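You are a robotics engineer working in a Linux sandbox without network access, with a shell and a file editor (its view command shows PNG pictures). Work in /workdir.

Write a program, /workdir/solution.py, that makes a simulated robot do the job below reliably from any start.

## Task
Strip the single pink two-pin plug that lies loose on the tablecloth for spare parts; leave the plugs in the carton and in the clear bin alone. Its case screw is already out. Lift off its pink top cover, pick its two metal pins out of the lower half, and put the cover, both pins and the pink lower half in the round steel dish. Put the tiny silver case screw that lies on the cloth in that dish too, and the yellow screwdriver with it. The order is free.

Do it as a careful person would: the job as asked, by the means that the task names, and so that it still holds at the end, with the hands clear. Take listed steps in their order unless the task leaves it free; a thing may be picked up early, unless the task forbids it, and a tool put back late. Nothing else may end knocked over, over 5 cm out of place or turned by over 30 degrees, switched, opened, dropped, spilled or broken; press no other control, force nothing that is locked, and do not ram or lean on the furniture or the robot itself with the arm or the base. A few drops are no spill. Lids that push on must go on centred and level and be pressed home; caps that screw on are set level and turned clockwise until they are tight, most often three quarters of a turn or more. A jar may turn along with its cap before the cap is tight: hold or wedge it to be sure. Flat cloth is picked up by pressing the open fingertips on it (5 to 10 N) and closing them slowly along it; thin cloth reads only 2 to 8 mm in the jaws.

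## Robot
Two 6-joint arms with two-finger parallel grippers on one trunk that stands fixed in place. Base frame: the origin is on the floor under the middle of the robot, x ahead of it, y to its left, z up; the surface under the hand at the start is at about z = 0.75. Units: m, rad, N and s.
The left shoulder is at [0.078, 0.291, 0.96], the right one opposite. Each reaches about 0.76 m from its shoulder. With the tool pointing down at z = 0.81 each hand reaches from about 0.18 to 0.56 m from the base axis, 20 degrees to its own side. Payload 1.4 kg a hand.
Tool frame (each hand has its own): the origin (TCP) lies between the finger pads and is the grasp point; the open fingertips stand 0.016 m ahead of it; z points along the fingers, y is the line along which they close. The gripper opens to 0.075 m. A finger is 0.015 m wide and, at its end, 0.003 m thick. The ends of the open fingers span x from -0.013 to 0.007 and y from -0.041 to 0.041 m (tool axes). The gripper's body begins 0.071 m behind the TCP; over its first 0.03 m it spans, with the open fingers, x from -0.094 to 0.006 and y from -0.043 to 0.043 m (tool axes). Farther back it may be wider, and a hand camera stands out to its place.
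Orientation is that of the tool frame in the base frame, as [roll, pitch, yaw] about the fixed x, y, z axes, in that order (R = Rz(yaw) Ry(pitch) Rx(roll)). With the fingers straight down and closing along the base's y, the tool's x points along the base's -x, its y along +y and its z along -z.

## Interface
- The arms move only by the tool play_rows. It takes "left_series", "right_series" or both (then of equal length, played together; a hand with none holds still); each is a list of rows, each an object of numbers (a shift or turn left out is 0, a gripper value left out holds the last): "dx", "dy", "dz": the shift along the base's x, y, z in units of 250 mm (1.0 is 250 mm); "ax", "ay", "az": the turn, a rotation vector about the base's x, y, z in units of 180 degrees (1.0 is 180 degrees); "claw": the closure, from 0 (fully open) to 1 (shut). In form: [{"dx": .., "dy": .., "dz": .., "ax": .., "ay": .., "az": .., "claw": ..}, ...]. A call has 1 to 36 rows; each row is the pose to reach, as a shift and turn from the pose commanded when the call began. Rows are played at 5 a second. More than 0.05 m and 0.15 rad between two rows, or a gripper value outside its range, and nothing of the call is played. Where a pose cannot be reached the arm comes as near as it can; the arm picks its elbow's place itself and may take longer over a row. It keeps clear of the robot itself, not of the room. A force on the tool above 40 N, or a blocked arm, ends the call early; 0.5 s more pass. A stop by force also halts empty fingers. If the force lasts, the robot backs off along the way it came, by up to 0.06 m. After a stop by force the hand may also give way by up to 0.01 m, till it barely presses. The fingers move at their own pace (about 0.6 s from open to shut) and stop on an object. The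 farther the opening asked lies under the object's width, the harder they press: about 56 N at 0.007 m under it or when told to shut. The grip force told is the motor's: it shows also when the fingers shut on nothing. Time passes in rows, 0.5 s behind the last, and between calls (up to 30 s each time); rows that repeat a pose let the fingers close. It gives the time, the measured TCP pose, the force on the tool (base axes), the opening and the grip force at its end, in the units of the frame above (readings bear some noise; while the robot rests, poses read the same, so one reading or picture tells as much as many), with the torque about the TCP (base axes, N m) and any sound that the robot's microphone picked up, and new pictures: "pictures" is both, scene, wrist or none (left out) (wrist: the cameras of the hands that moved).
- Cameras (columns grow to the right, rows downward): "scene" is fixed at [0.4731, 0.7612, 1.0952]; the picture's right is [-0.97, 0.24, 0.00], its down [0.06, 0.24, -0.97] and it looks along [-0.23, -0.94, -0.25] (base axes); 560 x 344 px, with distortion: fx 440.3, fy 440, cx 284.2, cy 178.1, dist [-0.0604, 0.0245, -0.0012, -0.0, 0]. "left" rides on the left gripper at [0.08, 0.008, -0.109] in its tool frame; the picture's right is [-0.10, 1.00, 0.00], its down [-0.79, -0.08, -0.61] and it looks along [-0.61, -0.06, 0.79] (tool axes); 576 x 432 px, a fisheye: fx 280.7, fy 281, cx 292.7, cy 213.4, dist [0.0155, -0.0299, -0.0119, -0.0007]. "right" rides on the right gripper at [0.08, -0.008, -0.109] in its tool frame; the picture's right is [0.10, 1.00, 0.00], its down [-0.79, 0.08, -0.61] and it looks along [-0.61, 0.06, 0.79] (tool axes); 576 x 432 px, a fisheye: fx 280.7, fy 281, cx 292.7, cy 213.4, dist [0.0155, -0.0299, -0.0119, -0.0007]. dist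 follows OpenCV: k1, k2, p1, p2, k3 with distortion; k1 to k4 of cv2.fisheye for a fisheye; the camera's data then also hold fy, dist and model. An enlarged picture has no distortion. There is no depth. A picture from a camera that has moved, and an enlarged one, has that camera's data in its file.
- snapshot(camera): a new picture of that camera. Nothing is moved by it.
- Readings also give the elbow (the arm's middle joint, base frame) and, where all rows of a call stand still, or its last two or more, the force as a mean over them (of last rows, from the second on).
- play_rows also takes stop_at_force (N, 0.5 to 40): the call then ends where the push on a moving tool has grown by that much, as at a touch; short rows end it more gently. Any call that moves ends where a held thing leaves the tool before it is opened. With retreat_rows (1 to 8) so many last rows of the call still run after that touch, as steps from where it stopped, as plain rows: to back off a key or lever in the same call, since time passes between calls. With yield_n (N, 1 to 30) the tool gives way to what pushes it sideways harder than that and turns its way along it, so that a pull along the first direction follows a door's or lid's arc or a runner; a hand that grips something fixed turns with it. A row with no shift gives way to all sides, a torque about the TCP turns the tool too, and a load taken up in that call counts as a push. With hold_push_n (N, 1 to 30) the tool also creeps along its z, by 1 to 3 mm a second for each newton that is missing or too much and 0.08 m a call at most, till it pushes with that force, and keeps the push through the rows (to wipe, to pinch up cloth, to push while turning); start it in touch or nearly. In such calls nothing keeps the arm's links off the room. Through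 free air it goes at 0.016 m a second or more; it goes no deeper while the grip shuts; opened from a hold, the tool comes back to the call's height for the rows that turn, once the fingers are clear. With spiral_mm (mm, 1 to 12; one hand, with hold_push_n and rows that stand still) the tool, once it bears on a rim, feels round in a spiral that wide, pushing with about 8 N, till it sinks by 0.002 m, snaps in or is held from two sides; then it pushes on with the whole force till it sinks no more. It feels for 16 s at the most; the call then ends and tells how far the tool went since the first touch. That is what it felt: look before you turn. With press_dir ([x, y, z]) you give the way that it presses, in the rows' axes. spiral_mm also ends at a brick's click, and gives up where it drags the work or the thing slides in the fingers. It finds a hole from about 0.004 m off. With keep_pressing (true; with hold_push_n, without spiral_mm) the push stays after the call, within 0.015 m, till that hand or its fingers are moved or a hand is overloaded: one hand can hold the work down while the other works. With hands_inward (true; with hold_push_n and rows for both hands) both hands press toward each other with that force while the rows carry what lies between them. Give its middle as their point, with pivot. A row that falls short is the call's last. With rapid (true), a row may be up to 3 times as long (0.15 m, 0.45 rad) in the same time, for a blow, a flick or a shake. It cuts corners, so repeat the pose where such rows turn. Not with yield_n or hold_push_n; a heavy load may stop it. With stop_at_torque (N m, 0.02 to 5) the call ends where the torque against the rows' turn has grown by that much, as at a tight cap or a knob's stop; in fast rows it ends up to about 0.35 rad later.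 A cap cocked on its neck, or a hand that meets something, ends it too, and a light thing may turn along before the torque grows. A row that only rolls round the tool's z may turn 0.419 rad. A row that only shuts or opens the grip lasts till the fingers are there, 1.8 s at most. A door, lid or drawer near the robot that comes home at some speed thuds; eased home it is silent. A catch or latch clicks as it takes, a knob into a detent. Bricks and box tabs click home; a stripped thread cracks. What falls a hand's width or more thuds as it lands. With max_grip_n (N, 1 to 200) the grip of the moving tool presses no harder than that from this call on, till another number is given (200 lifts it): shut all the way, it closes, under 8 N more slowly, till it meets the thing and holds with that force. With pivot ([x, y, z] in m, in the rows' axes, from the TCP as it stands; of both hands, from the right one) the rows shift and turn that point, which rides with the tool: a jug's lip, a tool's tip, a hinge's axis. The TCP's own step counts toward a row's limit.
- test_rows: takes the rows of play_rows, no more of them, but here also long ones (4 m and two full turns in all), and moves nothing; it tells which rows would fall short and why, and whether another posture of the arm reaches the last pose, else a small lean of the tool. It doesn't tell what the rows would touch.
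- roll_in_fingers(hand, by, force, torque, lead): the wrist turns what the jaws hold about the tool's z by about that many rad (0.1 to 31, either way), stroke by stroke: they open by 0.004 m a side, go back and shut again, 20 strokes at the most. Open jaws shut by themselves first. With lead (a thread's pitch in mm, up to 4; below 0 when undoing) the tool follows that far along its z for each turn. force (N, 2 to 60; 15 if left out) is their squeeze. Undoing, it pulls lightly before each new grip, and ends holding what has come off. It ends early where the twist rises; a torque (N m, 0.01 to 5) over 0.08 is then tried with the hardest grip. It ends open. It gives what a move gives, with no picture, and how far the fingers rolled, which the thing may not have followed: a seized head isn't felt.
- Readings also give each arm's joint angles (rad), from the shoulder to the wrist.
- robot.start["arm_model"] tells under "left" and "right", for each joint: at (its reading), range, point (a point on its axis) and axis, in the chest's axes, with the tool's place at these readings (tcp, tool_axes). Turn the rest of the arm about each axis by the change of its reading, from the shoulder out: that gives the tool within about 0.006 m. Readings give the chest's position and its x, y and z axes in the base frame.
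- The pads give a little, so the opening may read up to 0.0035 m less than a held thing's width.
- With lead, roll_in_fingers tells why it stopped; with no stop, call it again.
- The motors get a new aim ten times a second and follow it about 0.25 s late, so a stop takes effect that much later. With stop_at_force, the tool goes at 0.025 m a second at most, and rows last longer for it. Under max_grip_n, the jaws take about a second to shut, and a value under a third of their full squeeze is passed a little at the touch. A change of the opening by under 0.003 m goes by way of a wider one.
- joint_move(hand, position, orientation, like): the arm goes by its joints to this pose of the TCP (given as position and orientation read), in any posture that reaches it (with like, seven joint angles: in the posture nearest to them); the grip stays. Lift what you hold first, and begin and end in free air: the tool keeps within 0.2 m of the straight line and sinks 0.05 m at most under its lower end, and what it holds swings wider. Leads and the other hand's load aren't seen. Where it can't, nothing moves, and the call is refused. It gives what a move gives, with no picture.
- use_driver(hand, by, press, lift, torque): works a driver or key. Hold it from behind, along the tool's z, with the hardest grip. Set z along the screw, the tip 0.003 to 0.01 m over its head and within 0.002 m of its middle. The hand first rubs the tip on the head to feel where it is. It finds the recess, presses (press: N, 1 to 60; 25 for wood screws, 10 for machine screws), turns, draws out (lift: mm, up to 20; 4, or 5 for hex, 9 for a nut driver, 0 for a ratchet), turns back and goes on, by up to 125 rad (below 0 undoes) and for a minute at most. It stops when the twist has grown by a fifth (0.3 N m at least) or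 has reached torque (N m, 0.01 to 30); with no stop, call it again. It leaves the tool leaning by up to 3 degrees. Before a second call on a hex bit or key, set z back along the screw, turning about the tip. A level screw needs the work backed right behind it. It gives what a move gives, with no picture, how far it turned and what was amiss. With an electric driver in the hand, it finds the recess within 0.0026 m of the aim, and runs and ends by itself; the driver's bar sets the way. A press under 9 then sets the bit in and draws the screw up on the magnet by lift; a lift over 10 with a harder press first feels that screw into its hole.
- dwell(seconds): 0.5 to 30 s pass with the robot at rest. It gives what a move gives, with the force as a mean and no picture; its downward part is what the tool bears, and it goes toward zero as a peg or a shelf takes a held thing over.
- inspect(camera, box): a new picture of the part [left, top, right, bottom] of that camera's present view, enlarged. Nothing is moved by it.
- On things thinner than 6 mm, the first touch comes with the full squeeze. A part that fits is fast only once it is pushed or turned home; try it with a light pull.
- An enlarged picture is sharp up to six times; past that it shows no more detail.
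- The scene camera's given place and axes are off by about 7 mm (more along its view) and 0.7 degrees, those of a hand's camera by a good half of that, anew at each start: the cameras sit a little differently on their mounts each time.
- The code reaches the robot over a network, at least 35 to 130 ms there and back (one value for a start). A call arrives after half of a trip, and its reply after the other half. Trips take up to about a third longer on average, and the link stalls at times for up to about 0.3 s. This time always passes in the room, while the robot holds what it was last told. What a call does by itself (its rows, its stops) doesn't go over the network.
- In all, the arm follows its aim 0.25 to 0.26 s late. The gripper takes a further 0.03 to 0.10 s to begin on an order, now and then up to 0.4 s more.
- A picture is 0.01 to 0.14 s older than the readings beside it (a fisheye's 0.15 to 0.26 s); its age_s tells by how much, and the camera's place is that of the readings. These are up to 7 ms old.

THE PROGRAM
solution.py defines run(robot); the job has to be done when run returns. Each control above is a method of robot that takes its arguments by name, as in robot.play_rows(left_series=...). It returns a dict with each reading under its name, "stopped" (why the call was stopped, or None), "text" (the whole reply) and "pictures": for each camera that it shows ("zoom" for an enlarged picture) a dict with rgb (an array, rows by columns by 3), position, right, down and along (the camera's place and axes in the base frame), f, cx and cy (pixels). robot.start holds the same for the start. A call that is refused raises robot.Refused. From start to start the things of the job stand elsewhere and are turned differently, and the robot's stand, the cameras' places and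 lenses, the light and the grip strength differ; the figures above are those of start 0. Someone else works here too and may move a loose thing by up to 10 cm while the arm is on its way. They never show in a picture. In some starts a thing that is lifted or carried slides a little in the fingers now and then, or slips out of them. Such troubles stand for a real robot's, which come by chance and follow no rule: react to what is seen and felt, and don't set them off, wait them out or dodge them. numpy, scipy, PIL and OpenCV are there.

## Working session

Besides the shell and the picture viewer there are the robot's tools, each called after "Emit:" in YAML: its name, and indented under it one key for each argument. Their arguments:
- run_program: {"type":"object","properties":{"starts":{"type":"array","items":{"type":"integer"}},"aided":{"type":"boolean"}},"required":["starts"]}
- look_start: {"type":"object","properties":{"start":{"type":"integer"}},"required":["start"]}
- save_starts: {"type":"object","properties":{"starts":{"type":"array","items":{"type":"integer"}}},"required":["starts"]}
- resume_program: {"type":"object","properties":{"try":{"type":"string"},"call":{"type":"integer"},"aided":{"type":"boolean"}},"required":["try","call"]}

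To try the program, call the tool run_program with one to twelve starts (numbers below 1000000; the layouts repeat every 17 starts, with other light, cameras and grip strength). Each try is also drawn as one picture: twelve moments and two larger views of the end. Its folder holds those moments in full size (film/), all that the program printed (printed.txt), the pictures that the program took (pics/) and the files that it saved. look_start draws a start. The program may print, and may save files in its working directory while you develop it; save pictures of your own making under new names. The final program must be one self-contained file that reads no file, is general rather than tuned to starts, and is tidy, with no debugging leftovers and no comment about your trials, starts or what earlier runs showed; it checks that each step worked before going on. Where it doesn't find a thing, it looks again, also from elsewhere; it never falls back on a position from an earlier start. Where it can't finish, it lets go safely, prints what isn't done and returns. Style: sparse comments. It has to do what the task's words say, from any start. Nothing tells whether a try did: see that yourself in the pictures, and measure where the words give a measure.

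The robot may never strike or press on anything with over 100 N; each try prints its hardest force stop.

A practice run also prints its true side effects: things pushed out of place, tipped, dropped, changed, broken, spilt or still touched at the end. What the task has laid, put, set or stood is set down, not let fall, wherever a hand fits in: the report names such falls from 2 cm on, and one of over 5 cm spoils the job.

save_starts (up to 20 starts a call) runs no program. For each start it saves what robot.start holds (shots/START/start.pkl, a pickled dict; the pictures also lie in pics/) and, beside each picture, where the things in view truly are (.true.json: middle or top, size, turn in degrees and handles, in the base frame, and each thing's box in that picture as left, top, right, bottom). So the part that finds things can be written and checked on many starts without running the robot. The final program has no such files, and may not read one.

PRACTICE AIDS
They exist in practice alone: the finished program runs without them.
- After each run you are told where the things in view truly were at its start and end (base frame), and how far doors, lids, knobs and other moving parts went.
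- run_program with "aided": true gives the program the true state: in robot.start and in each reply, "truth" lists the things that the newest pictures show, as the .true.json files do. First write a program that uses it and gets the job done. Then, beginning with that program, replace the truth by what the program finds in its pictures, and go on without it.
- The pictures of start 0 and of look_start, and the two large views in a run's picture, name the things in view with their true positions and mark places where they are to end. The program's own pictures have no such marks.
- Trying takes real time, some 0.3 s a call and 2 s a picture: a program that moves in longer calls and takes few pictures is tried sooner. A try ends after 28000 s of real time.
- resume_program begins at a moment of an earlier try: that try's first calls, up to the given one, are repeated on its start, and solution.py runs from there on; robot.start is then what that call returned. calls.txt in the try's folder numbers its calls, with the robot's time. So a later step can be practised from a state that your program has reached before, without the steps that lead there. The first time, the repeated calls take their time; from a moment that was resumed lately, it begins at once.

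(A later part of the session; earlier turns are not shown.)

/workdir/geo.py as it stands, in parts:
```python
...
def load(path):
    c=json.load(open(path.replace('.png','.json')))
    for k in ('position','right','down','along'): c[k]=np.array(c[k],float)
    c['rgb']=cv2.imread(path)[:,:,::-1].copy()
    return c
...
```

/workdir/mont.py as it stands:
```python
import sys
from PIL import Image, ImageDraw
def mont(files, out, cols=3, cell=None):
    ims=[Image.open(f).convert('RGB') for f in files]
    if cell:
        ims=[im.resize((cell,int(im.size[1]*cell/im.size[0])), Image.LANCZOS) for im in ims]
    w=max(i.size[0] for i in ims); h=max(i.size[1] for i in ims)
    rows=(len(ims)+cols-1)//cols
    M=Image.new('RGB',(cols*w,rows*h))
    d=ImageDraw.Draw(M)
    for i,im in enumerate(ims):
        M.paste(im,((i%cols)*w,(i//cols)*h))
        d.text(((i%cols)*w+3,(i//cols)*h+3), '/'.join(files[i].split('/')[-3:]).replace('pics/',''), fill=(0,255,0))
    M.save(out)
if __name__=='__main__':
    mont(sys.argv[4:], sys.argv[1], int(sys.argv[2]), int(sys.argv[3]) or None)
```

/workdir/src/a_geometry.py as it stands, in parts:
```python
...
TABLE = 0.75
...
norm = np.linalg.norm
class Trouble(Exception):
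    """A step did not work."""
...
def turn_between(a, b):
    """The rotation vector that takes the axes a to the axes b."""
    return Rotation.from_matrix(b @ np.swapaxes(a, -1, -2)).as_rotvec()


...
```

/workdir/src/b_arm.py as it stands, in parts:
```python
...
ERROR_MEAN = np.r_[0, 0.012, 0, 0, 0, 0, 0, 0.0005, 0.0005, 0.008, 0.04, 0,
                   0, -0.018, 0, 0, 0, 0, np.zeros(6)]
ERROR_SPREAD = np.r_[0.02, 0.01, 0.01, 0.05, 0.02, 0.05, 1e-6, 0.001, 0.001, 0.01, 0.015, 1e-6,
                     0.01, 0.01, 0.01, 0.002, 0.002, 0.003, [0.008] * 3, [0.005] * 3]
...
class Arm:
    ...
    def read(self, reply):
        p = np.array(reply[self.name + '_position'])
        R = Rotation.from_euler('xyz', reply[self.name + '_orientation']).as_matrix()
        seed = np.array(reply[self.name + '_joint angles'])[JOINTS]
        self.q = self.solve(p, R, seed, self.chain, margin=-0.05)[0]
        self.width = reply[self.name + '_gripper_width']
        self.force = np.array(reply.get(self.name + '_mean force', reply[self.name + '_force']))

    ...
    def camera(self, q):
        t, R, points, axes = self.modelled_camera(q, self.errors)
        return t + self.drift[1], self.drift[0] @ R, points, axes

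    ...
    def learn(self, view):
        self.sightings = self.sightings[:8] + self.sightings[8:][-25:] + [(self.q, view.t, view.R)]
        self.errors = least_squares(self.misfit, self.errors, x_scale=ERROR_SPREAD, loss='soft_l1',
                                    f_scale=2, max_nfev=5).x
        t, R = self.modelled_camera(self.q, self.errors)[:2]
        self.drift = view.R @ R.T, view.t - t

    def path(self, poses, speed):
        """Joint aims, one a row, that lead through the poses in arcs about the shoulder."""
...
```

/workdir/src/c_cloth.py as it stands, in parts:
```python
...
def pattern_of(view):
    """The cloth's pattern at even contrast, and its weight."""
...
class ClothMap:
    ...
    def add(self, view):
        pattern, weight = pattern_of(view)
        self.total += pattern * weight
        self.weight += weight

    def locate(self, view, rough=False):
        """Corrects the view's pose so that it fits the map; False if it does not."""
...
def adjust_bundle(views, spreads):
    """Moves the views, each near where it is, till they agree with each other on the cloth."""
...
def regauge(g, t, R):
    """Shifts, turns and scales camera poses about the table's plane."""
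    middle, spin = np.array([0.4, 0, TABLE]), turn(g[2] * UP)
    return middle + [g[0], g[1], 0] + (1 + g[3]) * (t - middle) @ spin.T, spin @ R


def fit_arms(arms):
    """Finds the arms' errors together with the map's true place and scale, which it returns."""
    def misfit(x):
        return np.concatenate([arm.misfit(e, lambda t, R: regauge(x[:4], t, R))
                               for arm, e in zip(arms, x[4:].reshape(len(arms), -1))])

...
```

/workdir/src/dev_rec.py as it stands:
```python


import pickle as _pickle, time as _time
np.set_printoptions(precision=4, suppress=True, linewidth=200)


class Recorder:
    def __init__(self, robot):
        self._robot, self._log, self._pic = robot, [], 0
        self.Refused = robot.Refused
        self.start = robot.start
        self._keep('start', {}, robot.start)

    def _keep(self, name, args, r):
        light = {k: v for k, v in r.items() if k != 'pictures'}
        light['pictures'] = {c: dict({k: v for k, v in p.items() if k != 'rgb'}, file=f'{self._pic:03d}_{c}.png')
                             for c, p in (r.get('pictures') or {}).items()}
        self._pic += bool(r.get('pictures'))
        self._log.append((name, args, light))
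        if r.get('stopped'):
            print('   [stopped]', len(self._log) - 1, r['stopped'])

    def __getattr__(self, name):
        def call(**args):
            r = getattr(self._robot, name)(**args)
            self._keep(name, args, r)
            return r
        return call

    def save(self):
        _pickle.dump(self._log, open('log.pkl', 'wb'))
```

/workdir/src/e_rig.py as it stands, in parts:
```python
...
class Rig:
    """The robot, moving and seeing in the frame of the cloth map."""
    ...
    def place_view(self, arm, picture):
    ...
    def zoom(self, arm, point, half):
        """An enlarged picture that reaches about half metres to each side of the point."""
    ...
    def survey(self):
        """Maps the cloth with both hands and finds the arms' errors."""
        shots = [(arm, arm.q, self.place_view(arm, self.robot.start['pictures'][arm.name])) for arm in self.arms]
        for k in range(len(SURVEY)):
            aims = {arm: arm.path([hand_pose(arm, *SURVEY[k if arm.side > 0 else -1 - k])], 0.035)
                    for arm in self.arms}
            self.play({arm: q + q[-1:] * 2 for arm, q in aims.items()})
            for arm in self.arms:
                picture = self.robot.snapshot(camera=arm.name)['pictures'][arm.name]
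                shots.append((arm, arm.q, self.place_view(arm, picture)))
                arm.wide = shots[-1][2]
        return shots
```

```bash
cd /workdir
python3 - <<'EOF'
from mont import mont
import glob
F=[]
for s in (0,3,7,10):
    z=sorted(glob.glob(f'runs/006_start{s}/pics/*zoom.png')); print(len(z))
    F+= [z[1],z[3]]+z[6:10]
mont(F,'pics/a.png',6,320)
EOF
```

```text
10
10
10
10
```

View /workdir/pics/a.png

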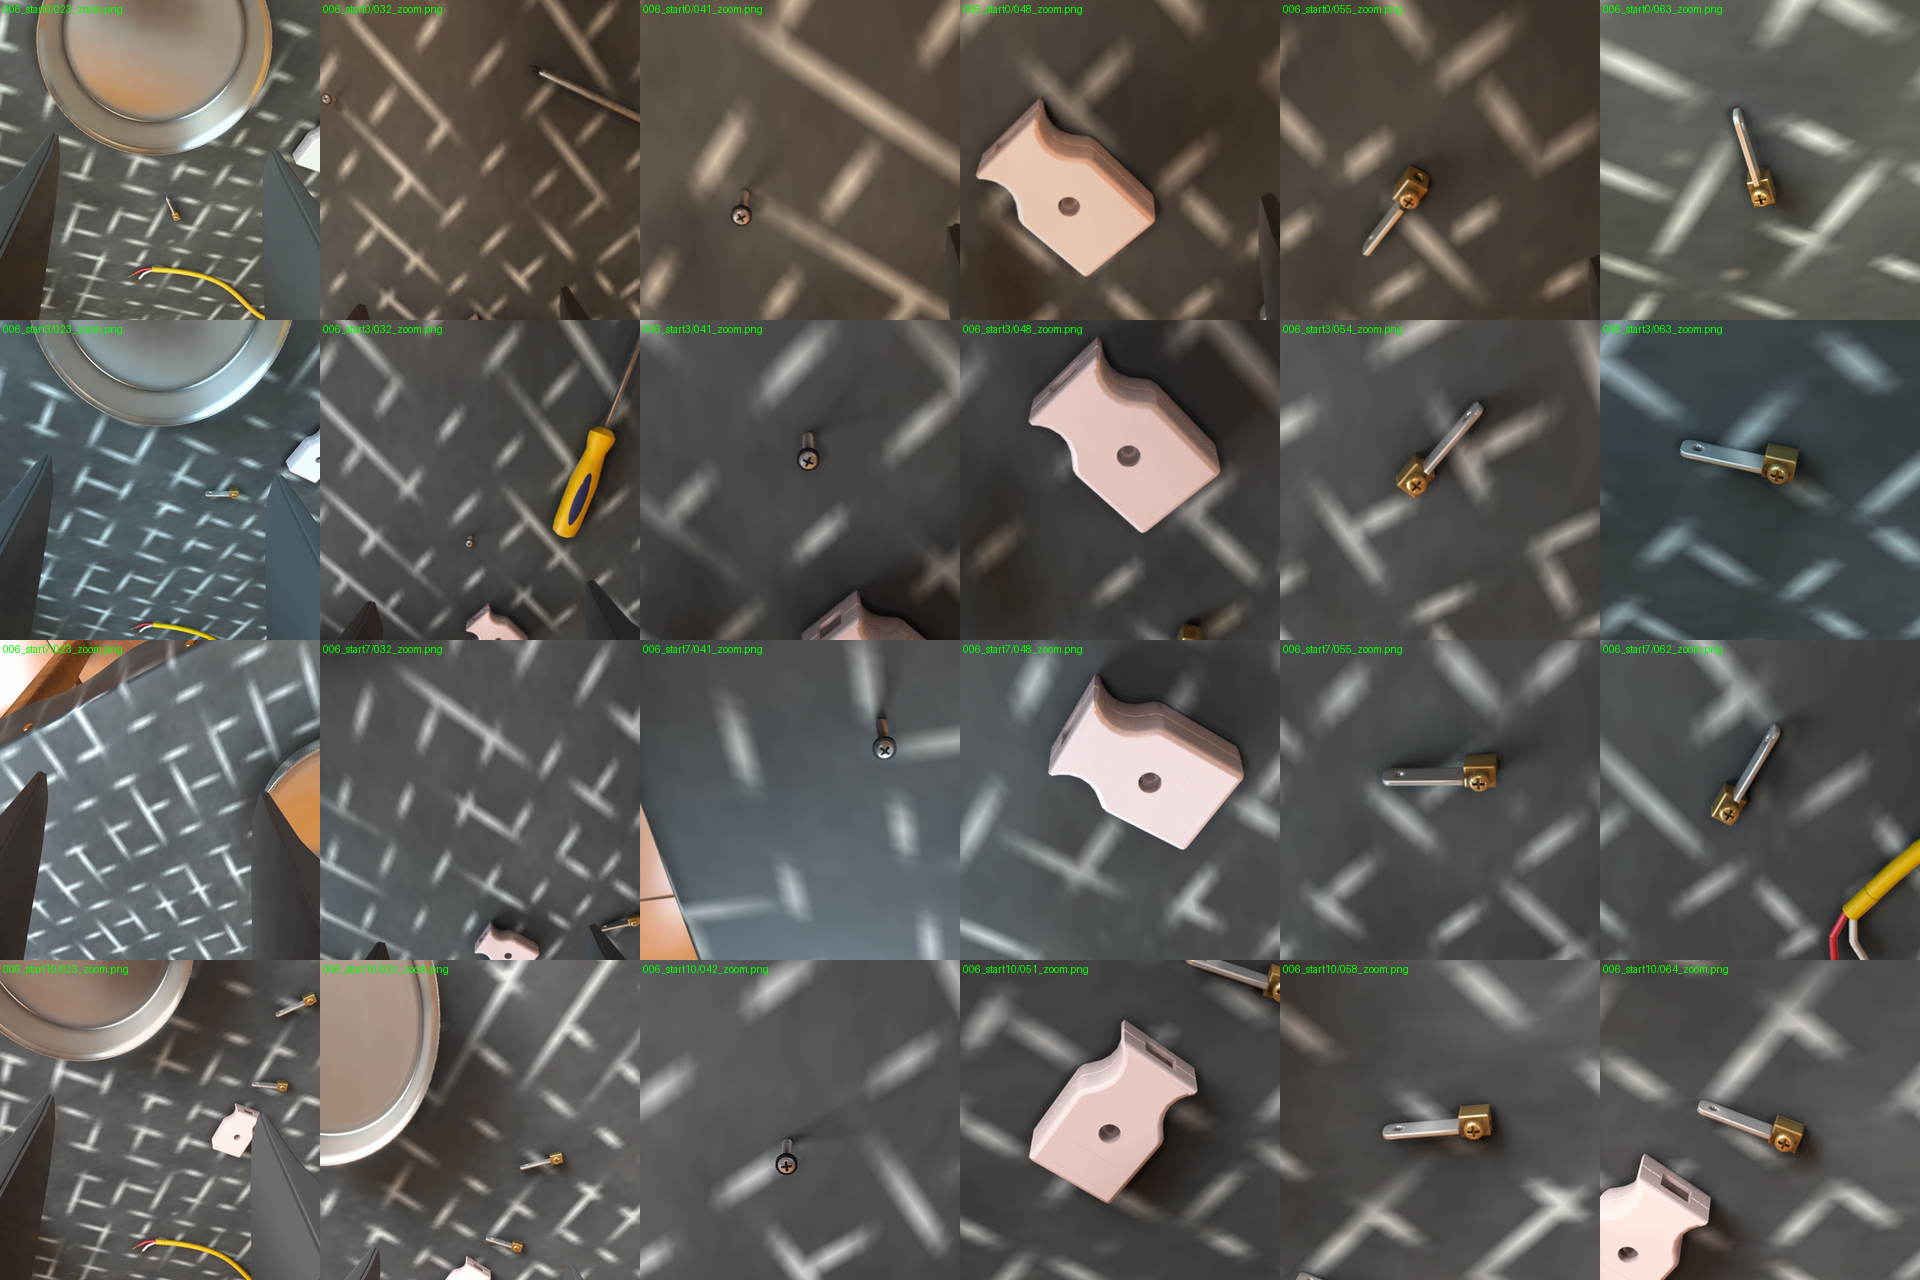

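```bash
cd /workdir; head -24 runs/006_start0/calls.txt | tr '\n' ';'; ls runs/006_start0/pics | grep png | tr '\n' ' '
cat > replay.py <<'EOF'
import pickle, glob, cv2, numpy as np, os
def load_log(run):
    log=pickle.load(open(run+'/log.pkl','rb'))
    files=sorted(os.path.basename(f) for f in glob.glob(run+'/pics/*.png'))
    nums=sorted({f[:-4].split('_')[0] for f in files},key=int); k=0
    for name,args,r in log:
        if r['pictures']:
            for c,p in r['pictures'].items():
                p['file']=f'{run}/pics/{nums[k]}_{c}.png'; p['rgb']=cv2.imread(p['file'])[:,:,::-1].copy()
            k+=1
    return log
def truth_of(log):
    T={}
    for _,_,r in log:
        for t in r.get('truth') or []:
            if 'centre' in t: T[t['name'],tuple(np.round(t['centre'],2))]=t
    return list(T.values())
def save(p,im): cv2.imwrite(p,np.clip(im,0,255).astype(np.uint8)[:,:,::-1] if im.ndim==3 else np.clip(im,0,255).astype(np.uint8))
def tile(ims,cols):
    ims=[np.clip(i,0,255).astype(np.uint8) for i in ims]; ims=[np.dstack([i]*3) if i.ndim==2 else i for i in ims]
    h=max(i.shape[0] for i in ims); w=max(i.shape[1] for i in ims); M=np.zeros((h*((len(ims)+cols-1)//cols),w*cols,3),np.uint8)
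    for k,i in enumerate(ims): M[k//cols*h:k//cols*h+i.shape[0],k%cols*w:k%cols*w+i.shape[1]]=i
    return M
def source():
    return ''.join(open(f).read() for f in sorted(glob.glob('/workdir/src/[a-z]_*.py')))
EOF
python3 - <<'EOF'
import re
s=open('/workdir/src/e_rig.py').read()
s=s.replace('''        return shots
''','''        self.calibrate(shots)

    def calibrate(self, shots):
        """Joins the survey's pictures, given as (arm, joint angles, view), into the map."""
        waiting = sorted(shots, key=lambda shot: -pattern_of(shot[2])[1].sum() * (shot[2].t[2] - TABLE))
        joined = [waiting.pop(0)]
        self.cloth.add(joined[0][2])
        for _ in range(2):
            for shot in list(waiting):
                arm, q, view = shot
                same = [s for s in joined if s[0] is arm]
                if same:
                    _, near_q, near = min(same, key=lambda s: norm(s[2].t - view.t))
                    (t, R), (t0, R0) = arm.camera(q)[:2], arm.camera(near_q)[:2]
                    view.t, view.R = t + near.t - t0, near.R @ R0.T @ R
                if self.cloth.locate(view, rough=True):
                    joined.append(shot)
                    waiting = [s for s in waiting if s is not shot]
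                    self.cloth.add(view)
        self.views = [view for _, _, view in joined]
        for arm in self.arms:
            if sum(shot[0] is arm for shot in joined) < 2:
                raise Trouble(f"the {arm.name} hand's pictures do not fit the cloth")
        for _ in range(2):
            adjust_bundle(self.views, (0.05, 0.02))
        for arm in self.arms:
            arm.sightings = [(q, view.t, view.R) for owner, q, view in joined if owner is arm]
        gauge = fit_arms(self.arms)
        self.cloth = ClothMap()
        for view in self.views:
            view.t, view.R = regauge(gauge, view.t, view.R)
            self.cloth.add(view)
''')
open('/workdir/src/e_rig.py','w').write(s)
EOF
cat > t2.py <<'EOF'
from replay import *
import sys,time
exec(source()); np.set_printoptions(precision=2, suppress=True, linewidth=200)
class Fake: pass
def process(run):
    log=load_log(run); robot=Fake(); robot.start=log[0][2]; rig=Rig(robot); A={a.name:a for a in rig.arms}
    shots=[(a,a.q,rig.place_view(a,robot.start['pictures'][a.name])) for a in rig.arms]; done=False; out=[]
    for name,args,r in log[1:]:
        if name=='play_rows':
            for a in rig.arms: a.read(r)
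        elif not done:
            a=A[args['camera']]; shots.append((a,a.q,rig.place_view(a,r['pictures'][a.name])))
            if len(shots)==14:
                t=time.time(); rig.calibrate(shots); done=True
                print(run,'joined',len(rig.views),'time',round(time.time()-t,1))
                for a in rig.arms:
                    m=a.misfit(a.errors)[:-24].reshape(2,-1,3)
                    print('  ',a.name,len(a.sightings),'rms mm',m[0].std(0)*.5,'deg',m[1].std(0)*.115,'z',((a.errors-ERROR_MEAN)/ERROR_SPREAD).round(1))
        else:
            a=A[args['camera']]; p=list(r['pictures'].values())[0]; v=rig.place_view(a,p); v.arm=a.name; v.file=p['file']; v.kind=name; v.width=a.width
            if name=='snapshot':
                t0,R0=v.t,v.R; t=time.time(); ok=rig.cloth.locate(v); t1=time.time()
                if ok: a.learn(v)
                print('    look',a.name,ok,(v.t-t0)*1000,np.degrees(turn_between(R0,v.R)),round(t1-t,2),round(time.time()-t1,2))
            out.append(v)
    rig.robot=None
    pickle.dump(dict(arms=[a.__dict__ for a in rig.arms],views=[v.__dict__ for v in rig.views],later=[v.__dict__ for v in out],cloth=rig.cloth.__dict__,truth=truth_of(log)),open(run+'/cal.pkl','wb'))
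    return rig
ims=[]
for run in sys.argv[1:]:
    rig=process(run); ims.append((rig.cloth.total/(rig.cloth.weight+1e-9)*50+100)[::-1,::-1])
save('pics/a.png',tile(ims,2))
EOF
python3 t2.py runs/006_start{0,3,7,10}
```

```text
1 2.3 s play_rows;2 2.4 s snapshot;3 2.5 s snapshot;4 5.5 s play_rows;5 5.6 s snapshot;6 5.7 s snapshot;7 10.0 s play_rows;8 10.0 s snapshot;9 10.1 s snapshot;10 12.6 s play_rows;11 12.7 s snapshot;12 12.8 s snapshot;13 17.0 s play_rows;14 17.1 s snapshot;15 17.2 s snapshot;16 20.3 s play_rows;17 20.3 s snapshot;18 20.4 s snapshot;19 20.5 s inspect;20 20.7 s inspect;21 23.5 s play_rows;22 25.3 s play_rows;23 26.0 s play_rows;24 26.8 s play_rows;000_left.png 000_right.png 000_scene.png 002_left.png 003_right.png 006_left.png 007_right.png 009_left.png 010_right.png 013_left.png 014_right.png 016_left.png 017_right.png 020_left.png 021_right.png 022_zoom.png 023_zoom.png 030_left.png 031_zoom.png 032_zoom.png 033_zoom.png 034_zoom.png 040_left.png 041_zoom.png 047_left.png 048_zoom.png 054_left.png 055_zoom.png 062_right.png 063_zoom.png runs/006_start0 joined 14 time 51.8
   left 7 rms mm [0.4  0.7  0.19] deg [0.06 0.09 0.15] z [-1.2 -0.1  0.2  0.7 -0.3 -0.8 -0.  -0.1 -0.   0.3 -0.  -0.   0.1 -0.   0.5  0.3  0.1 -1.  -0.6  0.5  0.2  0.8  1.5 -0.7]
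   right 7 rms mm [0.12 0.18 0.28] deg [0.06 0.06 0.11] z [ 0.9  0.1  0.  -0.9 -0.7  0.2 -0.   0.1 -0.  -0.  -0.1 -0.  -0.  -0.6  0.4 -0.3 -0.1 -0.2 -0.4  0.5  0.6  0.3 -0.5 -0.9]
    look left True [ 0.77 -1.13 -0.14] [-0.    0.02 -0.11] 1.2 0.24
    look left True [ 0.39  1.81 -0.47] [0.03 0.11 0.16] 1.01 0.28
    look left True [-0.66  0.63 -0.01] [0.03 0.05 0.05] 1.05 0.23
    look left True [-2.59  1.55 -0.82] [-0.1  -0.12 -0.05] 1.09 0.27
    look right True [-2.87 -0.65 -1.04] [-0.07  0.03  0.03] 0.98 0.19
runs/006_start3 joined 14 time 56.4
   left 7 rms mm [0.38 0.58 0.16] deg [0.04 0.09 0.1 ] z [-0.6 -0.1 -0.2 -0.4 -0.3  0.2  0.  -0.1 -0.3  0.2 -0.1  0.   0.1 -0.2  0.3  0.1 -0.1 -0.5 -1.  -0.1 -0.1 -1.5 -0.2  0. ]
   right 7 rms mm [0.28 0.38 0.35] deg [0.1  0.08 0.16] z [ 0.3 -0.7  0.3 -1.3 -0.6 -1.6 -0.  -0.  -0.1 -0.2 -0.2 -0.  -0.4  0.4  0.1 -0.1  0.1  0.3 -0.7 -0.2 -0.4 -0.  -0.1  0.3]
    look left True [ 1.68 -0.27 -0.48] [-0.02 -0.1   0.08] 1.04 0.22
    look left True [-0.62  0.45  0.07] [0.12 0.16 0.11] 1.22 0.22
    look left True [ 0.52 -0.28 -0.08] [ 0.13  0.02 -0.13] 0.87 0.16
    look left True [-0.51  0.55 -0.35] [-0.03 -0.01  0.09] 1.23 0.18
    look right True [-2.81 -0.15 -0.83] [0.1  0.19 0.22] 0.95 0.19
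runs/006_start7 joined 14 time 73.7
   left 7 rms mm [0.34 0.68 0.23] deg [0.02 0.05 0.09] z [ 1.3 -0.4 -0.4 -1.9 -1.2 -0.4  0.  -0.4 -0.4 -0.1  0.  -0.   0.3  0.7 -0.5 -0.4  0.2 -0.1 -1.3 -0.1  0.1  0.3 -0.4 -0.4]
   right 7 rms mm [0.96 1.14 6.48] deg [0.16 0.22 0.19] z [-1.9 -1.8  1.   0.1  0.1  1.3  0.   2.6  0.3 -0.4 -0.2  0.  -0.3 -1.1 -0.7  0.4 -0.2  0.3 -0.1 -1.  -0.7  0.1  0.8 -0.8]
    look left True [-0.26  0.42  0.06] [-0.01 -0.01  0.04] 1.28 0.22
    look left True [-0.1   0.28 -0.07] [-0.02  0.09 -0.14] 1.26 0.3
    look left True [0.26 0.02 0.13] [ 0.02 -0.02  0.23] 1.29 0.35
    look left True [-0.75 -0.3   0.04] [-0.02  0.04  0.06] 2.34 0.5
    look left True [ 0.1  -0.39 -0.44] [ 0.03  0.11 -0.27] 2.54 0.49
runs/006_start10 joined 14 time 66.0
   left 7 rms mm [0.39 0.8  0.18] deg [0.07 0.07 0.14] z [-1.  -0.3  0.8  0.8 -0.2  1.3 -0.  -0.2  0.1  0.3  0.1  0.   0.4  0.   0.4  0.2  0.5 -0.8 -0.   0.3  0.2  0.3 -0.8 -0.3]
   right 7 rms mm [0.22 0.35 0.26] deg [0.08 0.07 0.17] z [ 0.6 -0.5  0.6 -0.3 -0.4 -0.   0.   0.1  0.2  0.1 -0.1 -0.  -0.1 -0.4  0.3 -0.2 -0.5 -0.1  0.2 -0.  -0.1  0.9  0.3 -1.6]
    look right True [-1.43  0.79 -0.29] [ 0.03 -0.05  0.08] 1.38 0.2
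    look left True [ 0.48 -0.63 -0.06] [ 0.05  0.13 -0.07] 1.04 0.18
    look right True [ 0.21 -0.34  0.1 ] [-0.03  0.11  0.01] 1.16 0.39
    look right True [ 0.28 -1.35 -0.21] [-0.08  0.01  0.06] 0.93 0.18
    look right True [-0.72  1.32  0.07] [ 0.1  -0.08 -0.  ] 1.0 0.2
```

View /workdir/pics/a.png

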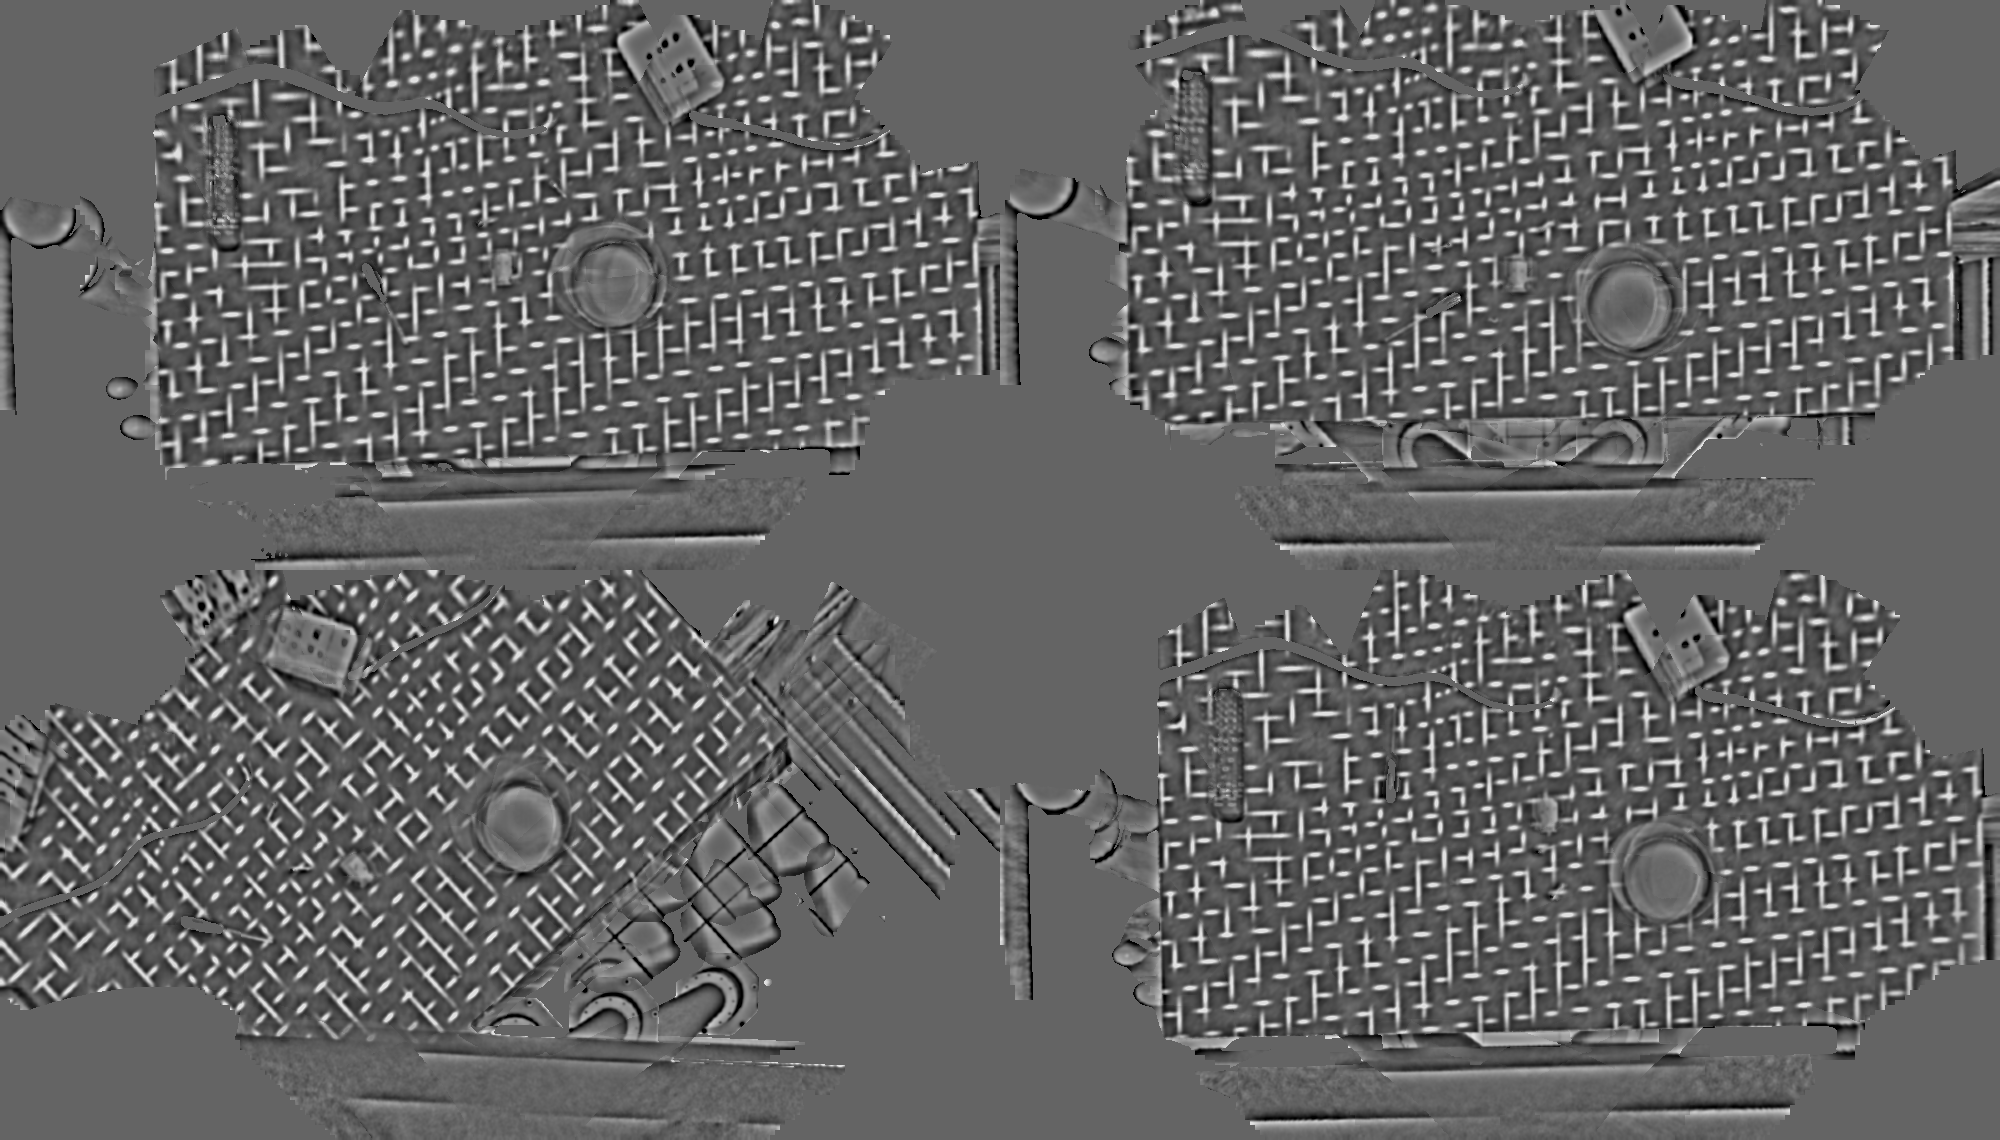

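```bash
cd /workdir && ls && ls src runs && wc -l src/*.py
```

```text
an1.py
an2.py
an3.py
ba.py
exp.py
exp_core.py
fit.py
geo.py
kin.py
mont.py
pics
reach.py
replay.py
runs
shots
slam.py
solution.py
src
start0
t1.py
t2.py
runs:
002_start0
003_start0
003_start3
004_start12
005_start12
006_start0
006_start10
006_start3
006_start7

src:
a_geometry.py
b_arm.py
c_cloth.py
dev_rec.py
e_rig.py
  115 src/a_geometry.py
  191 src/b_arm.py
  166 src/c_cloth.py
   33 src/dev_rec.py
  123 src/e_rig.py
  628 total
```

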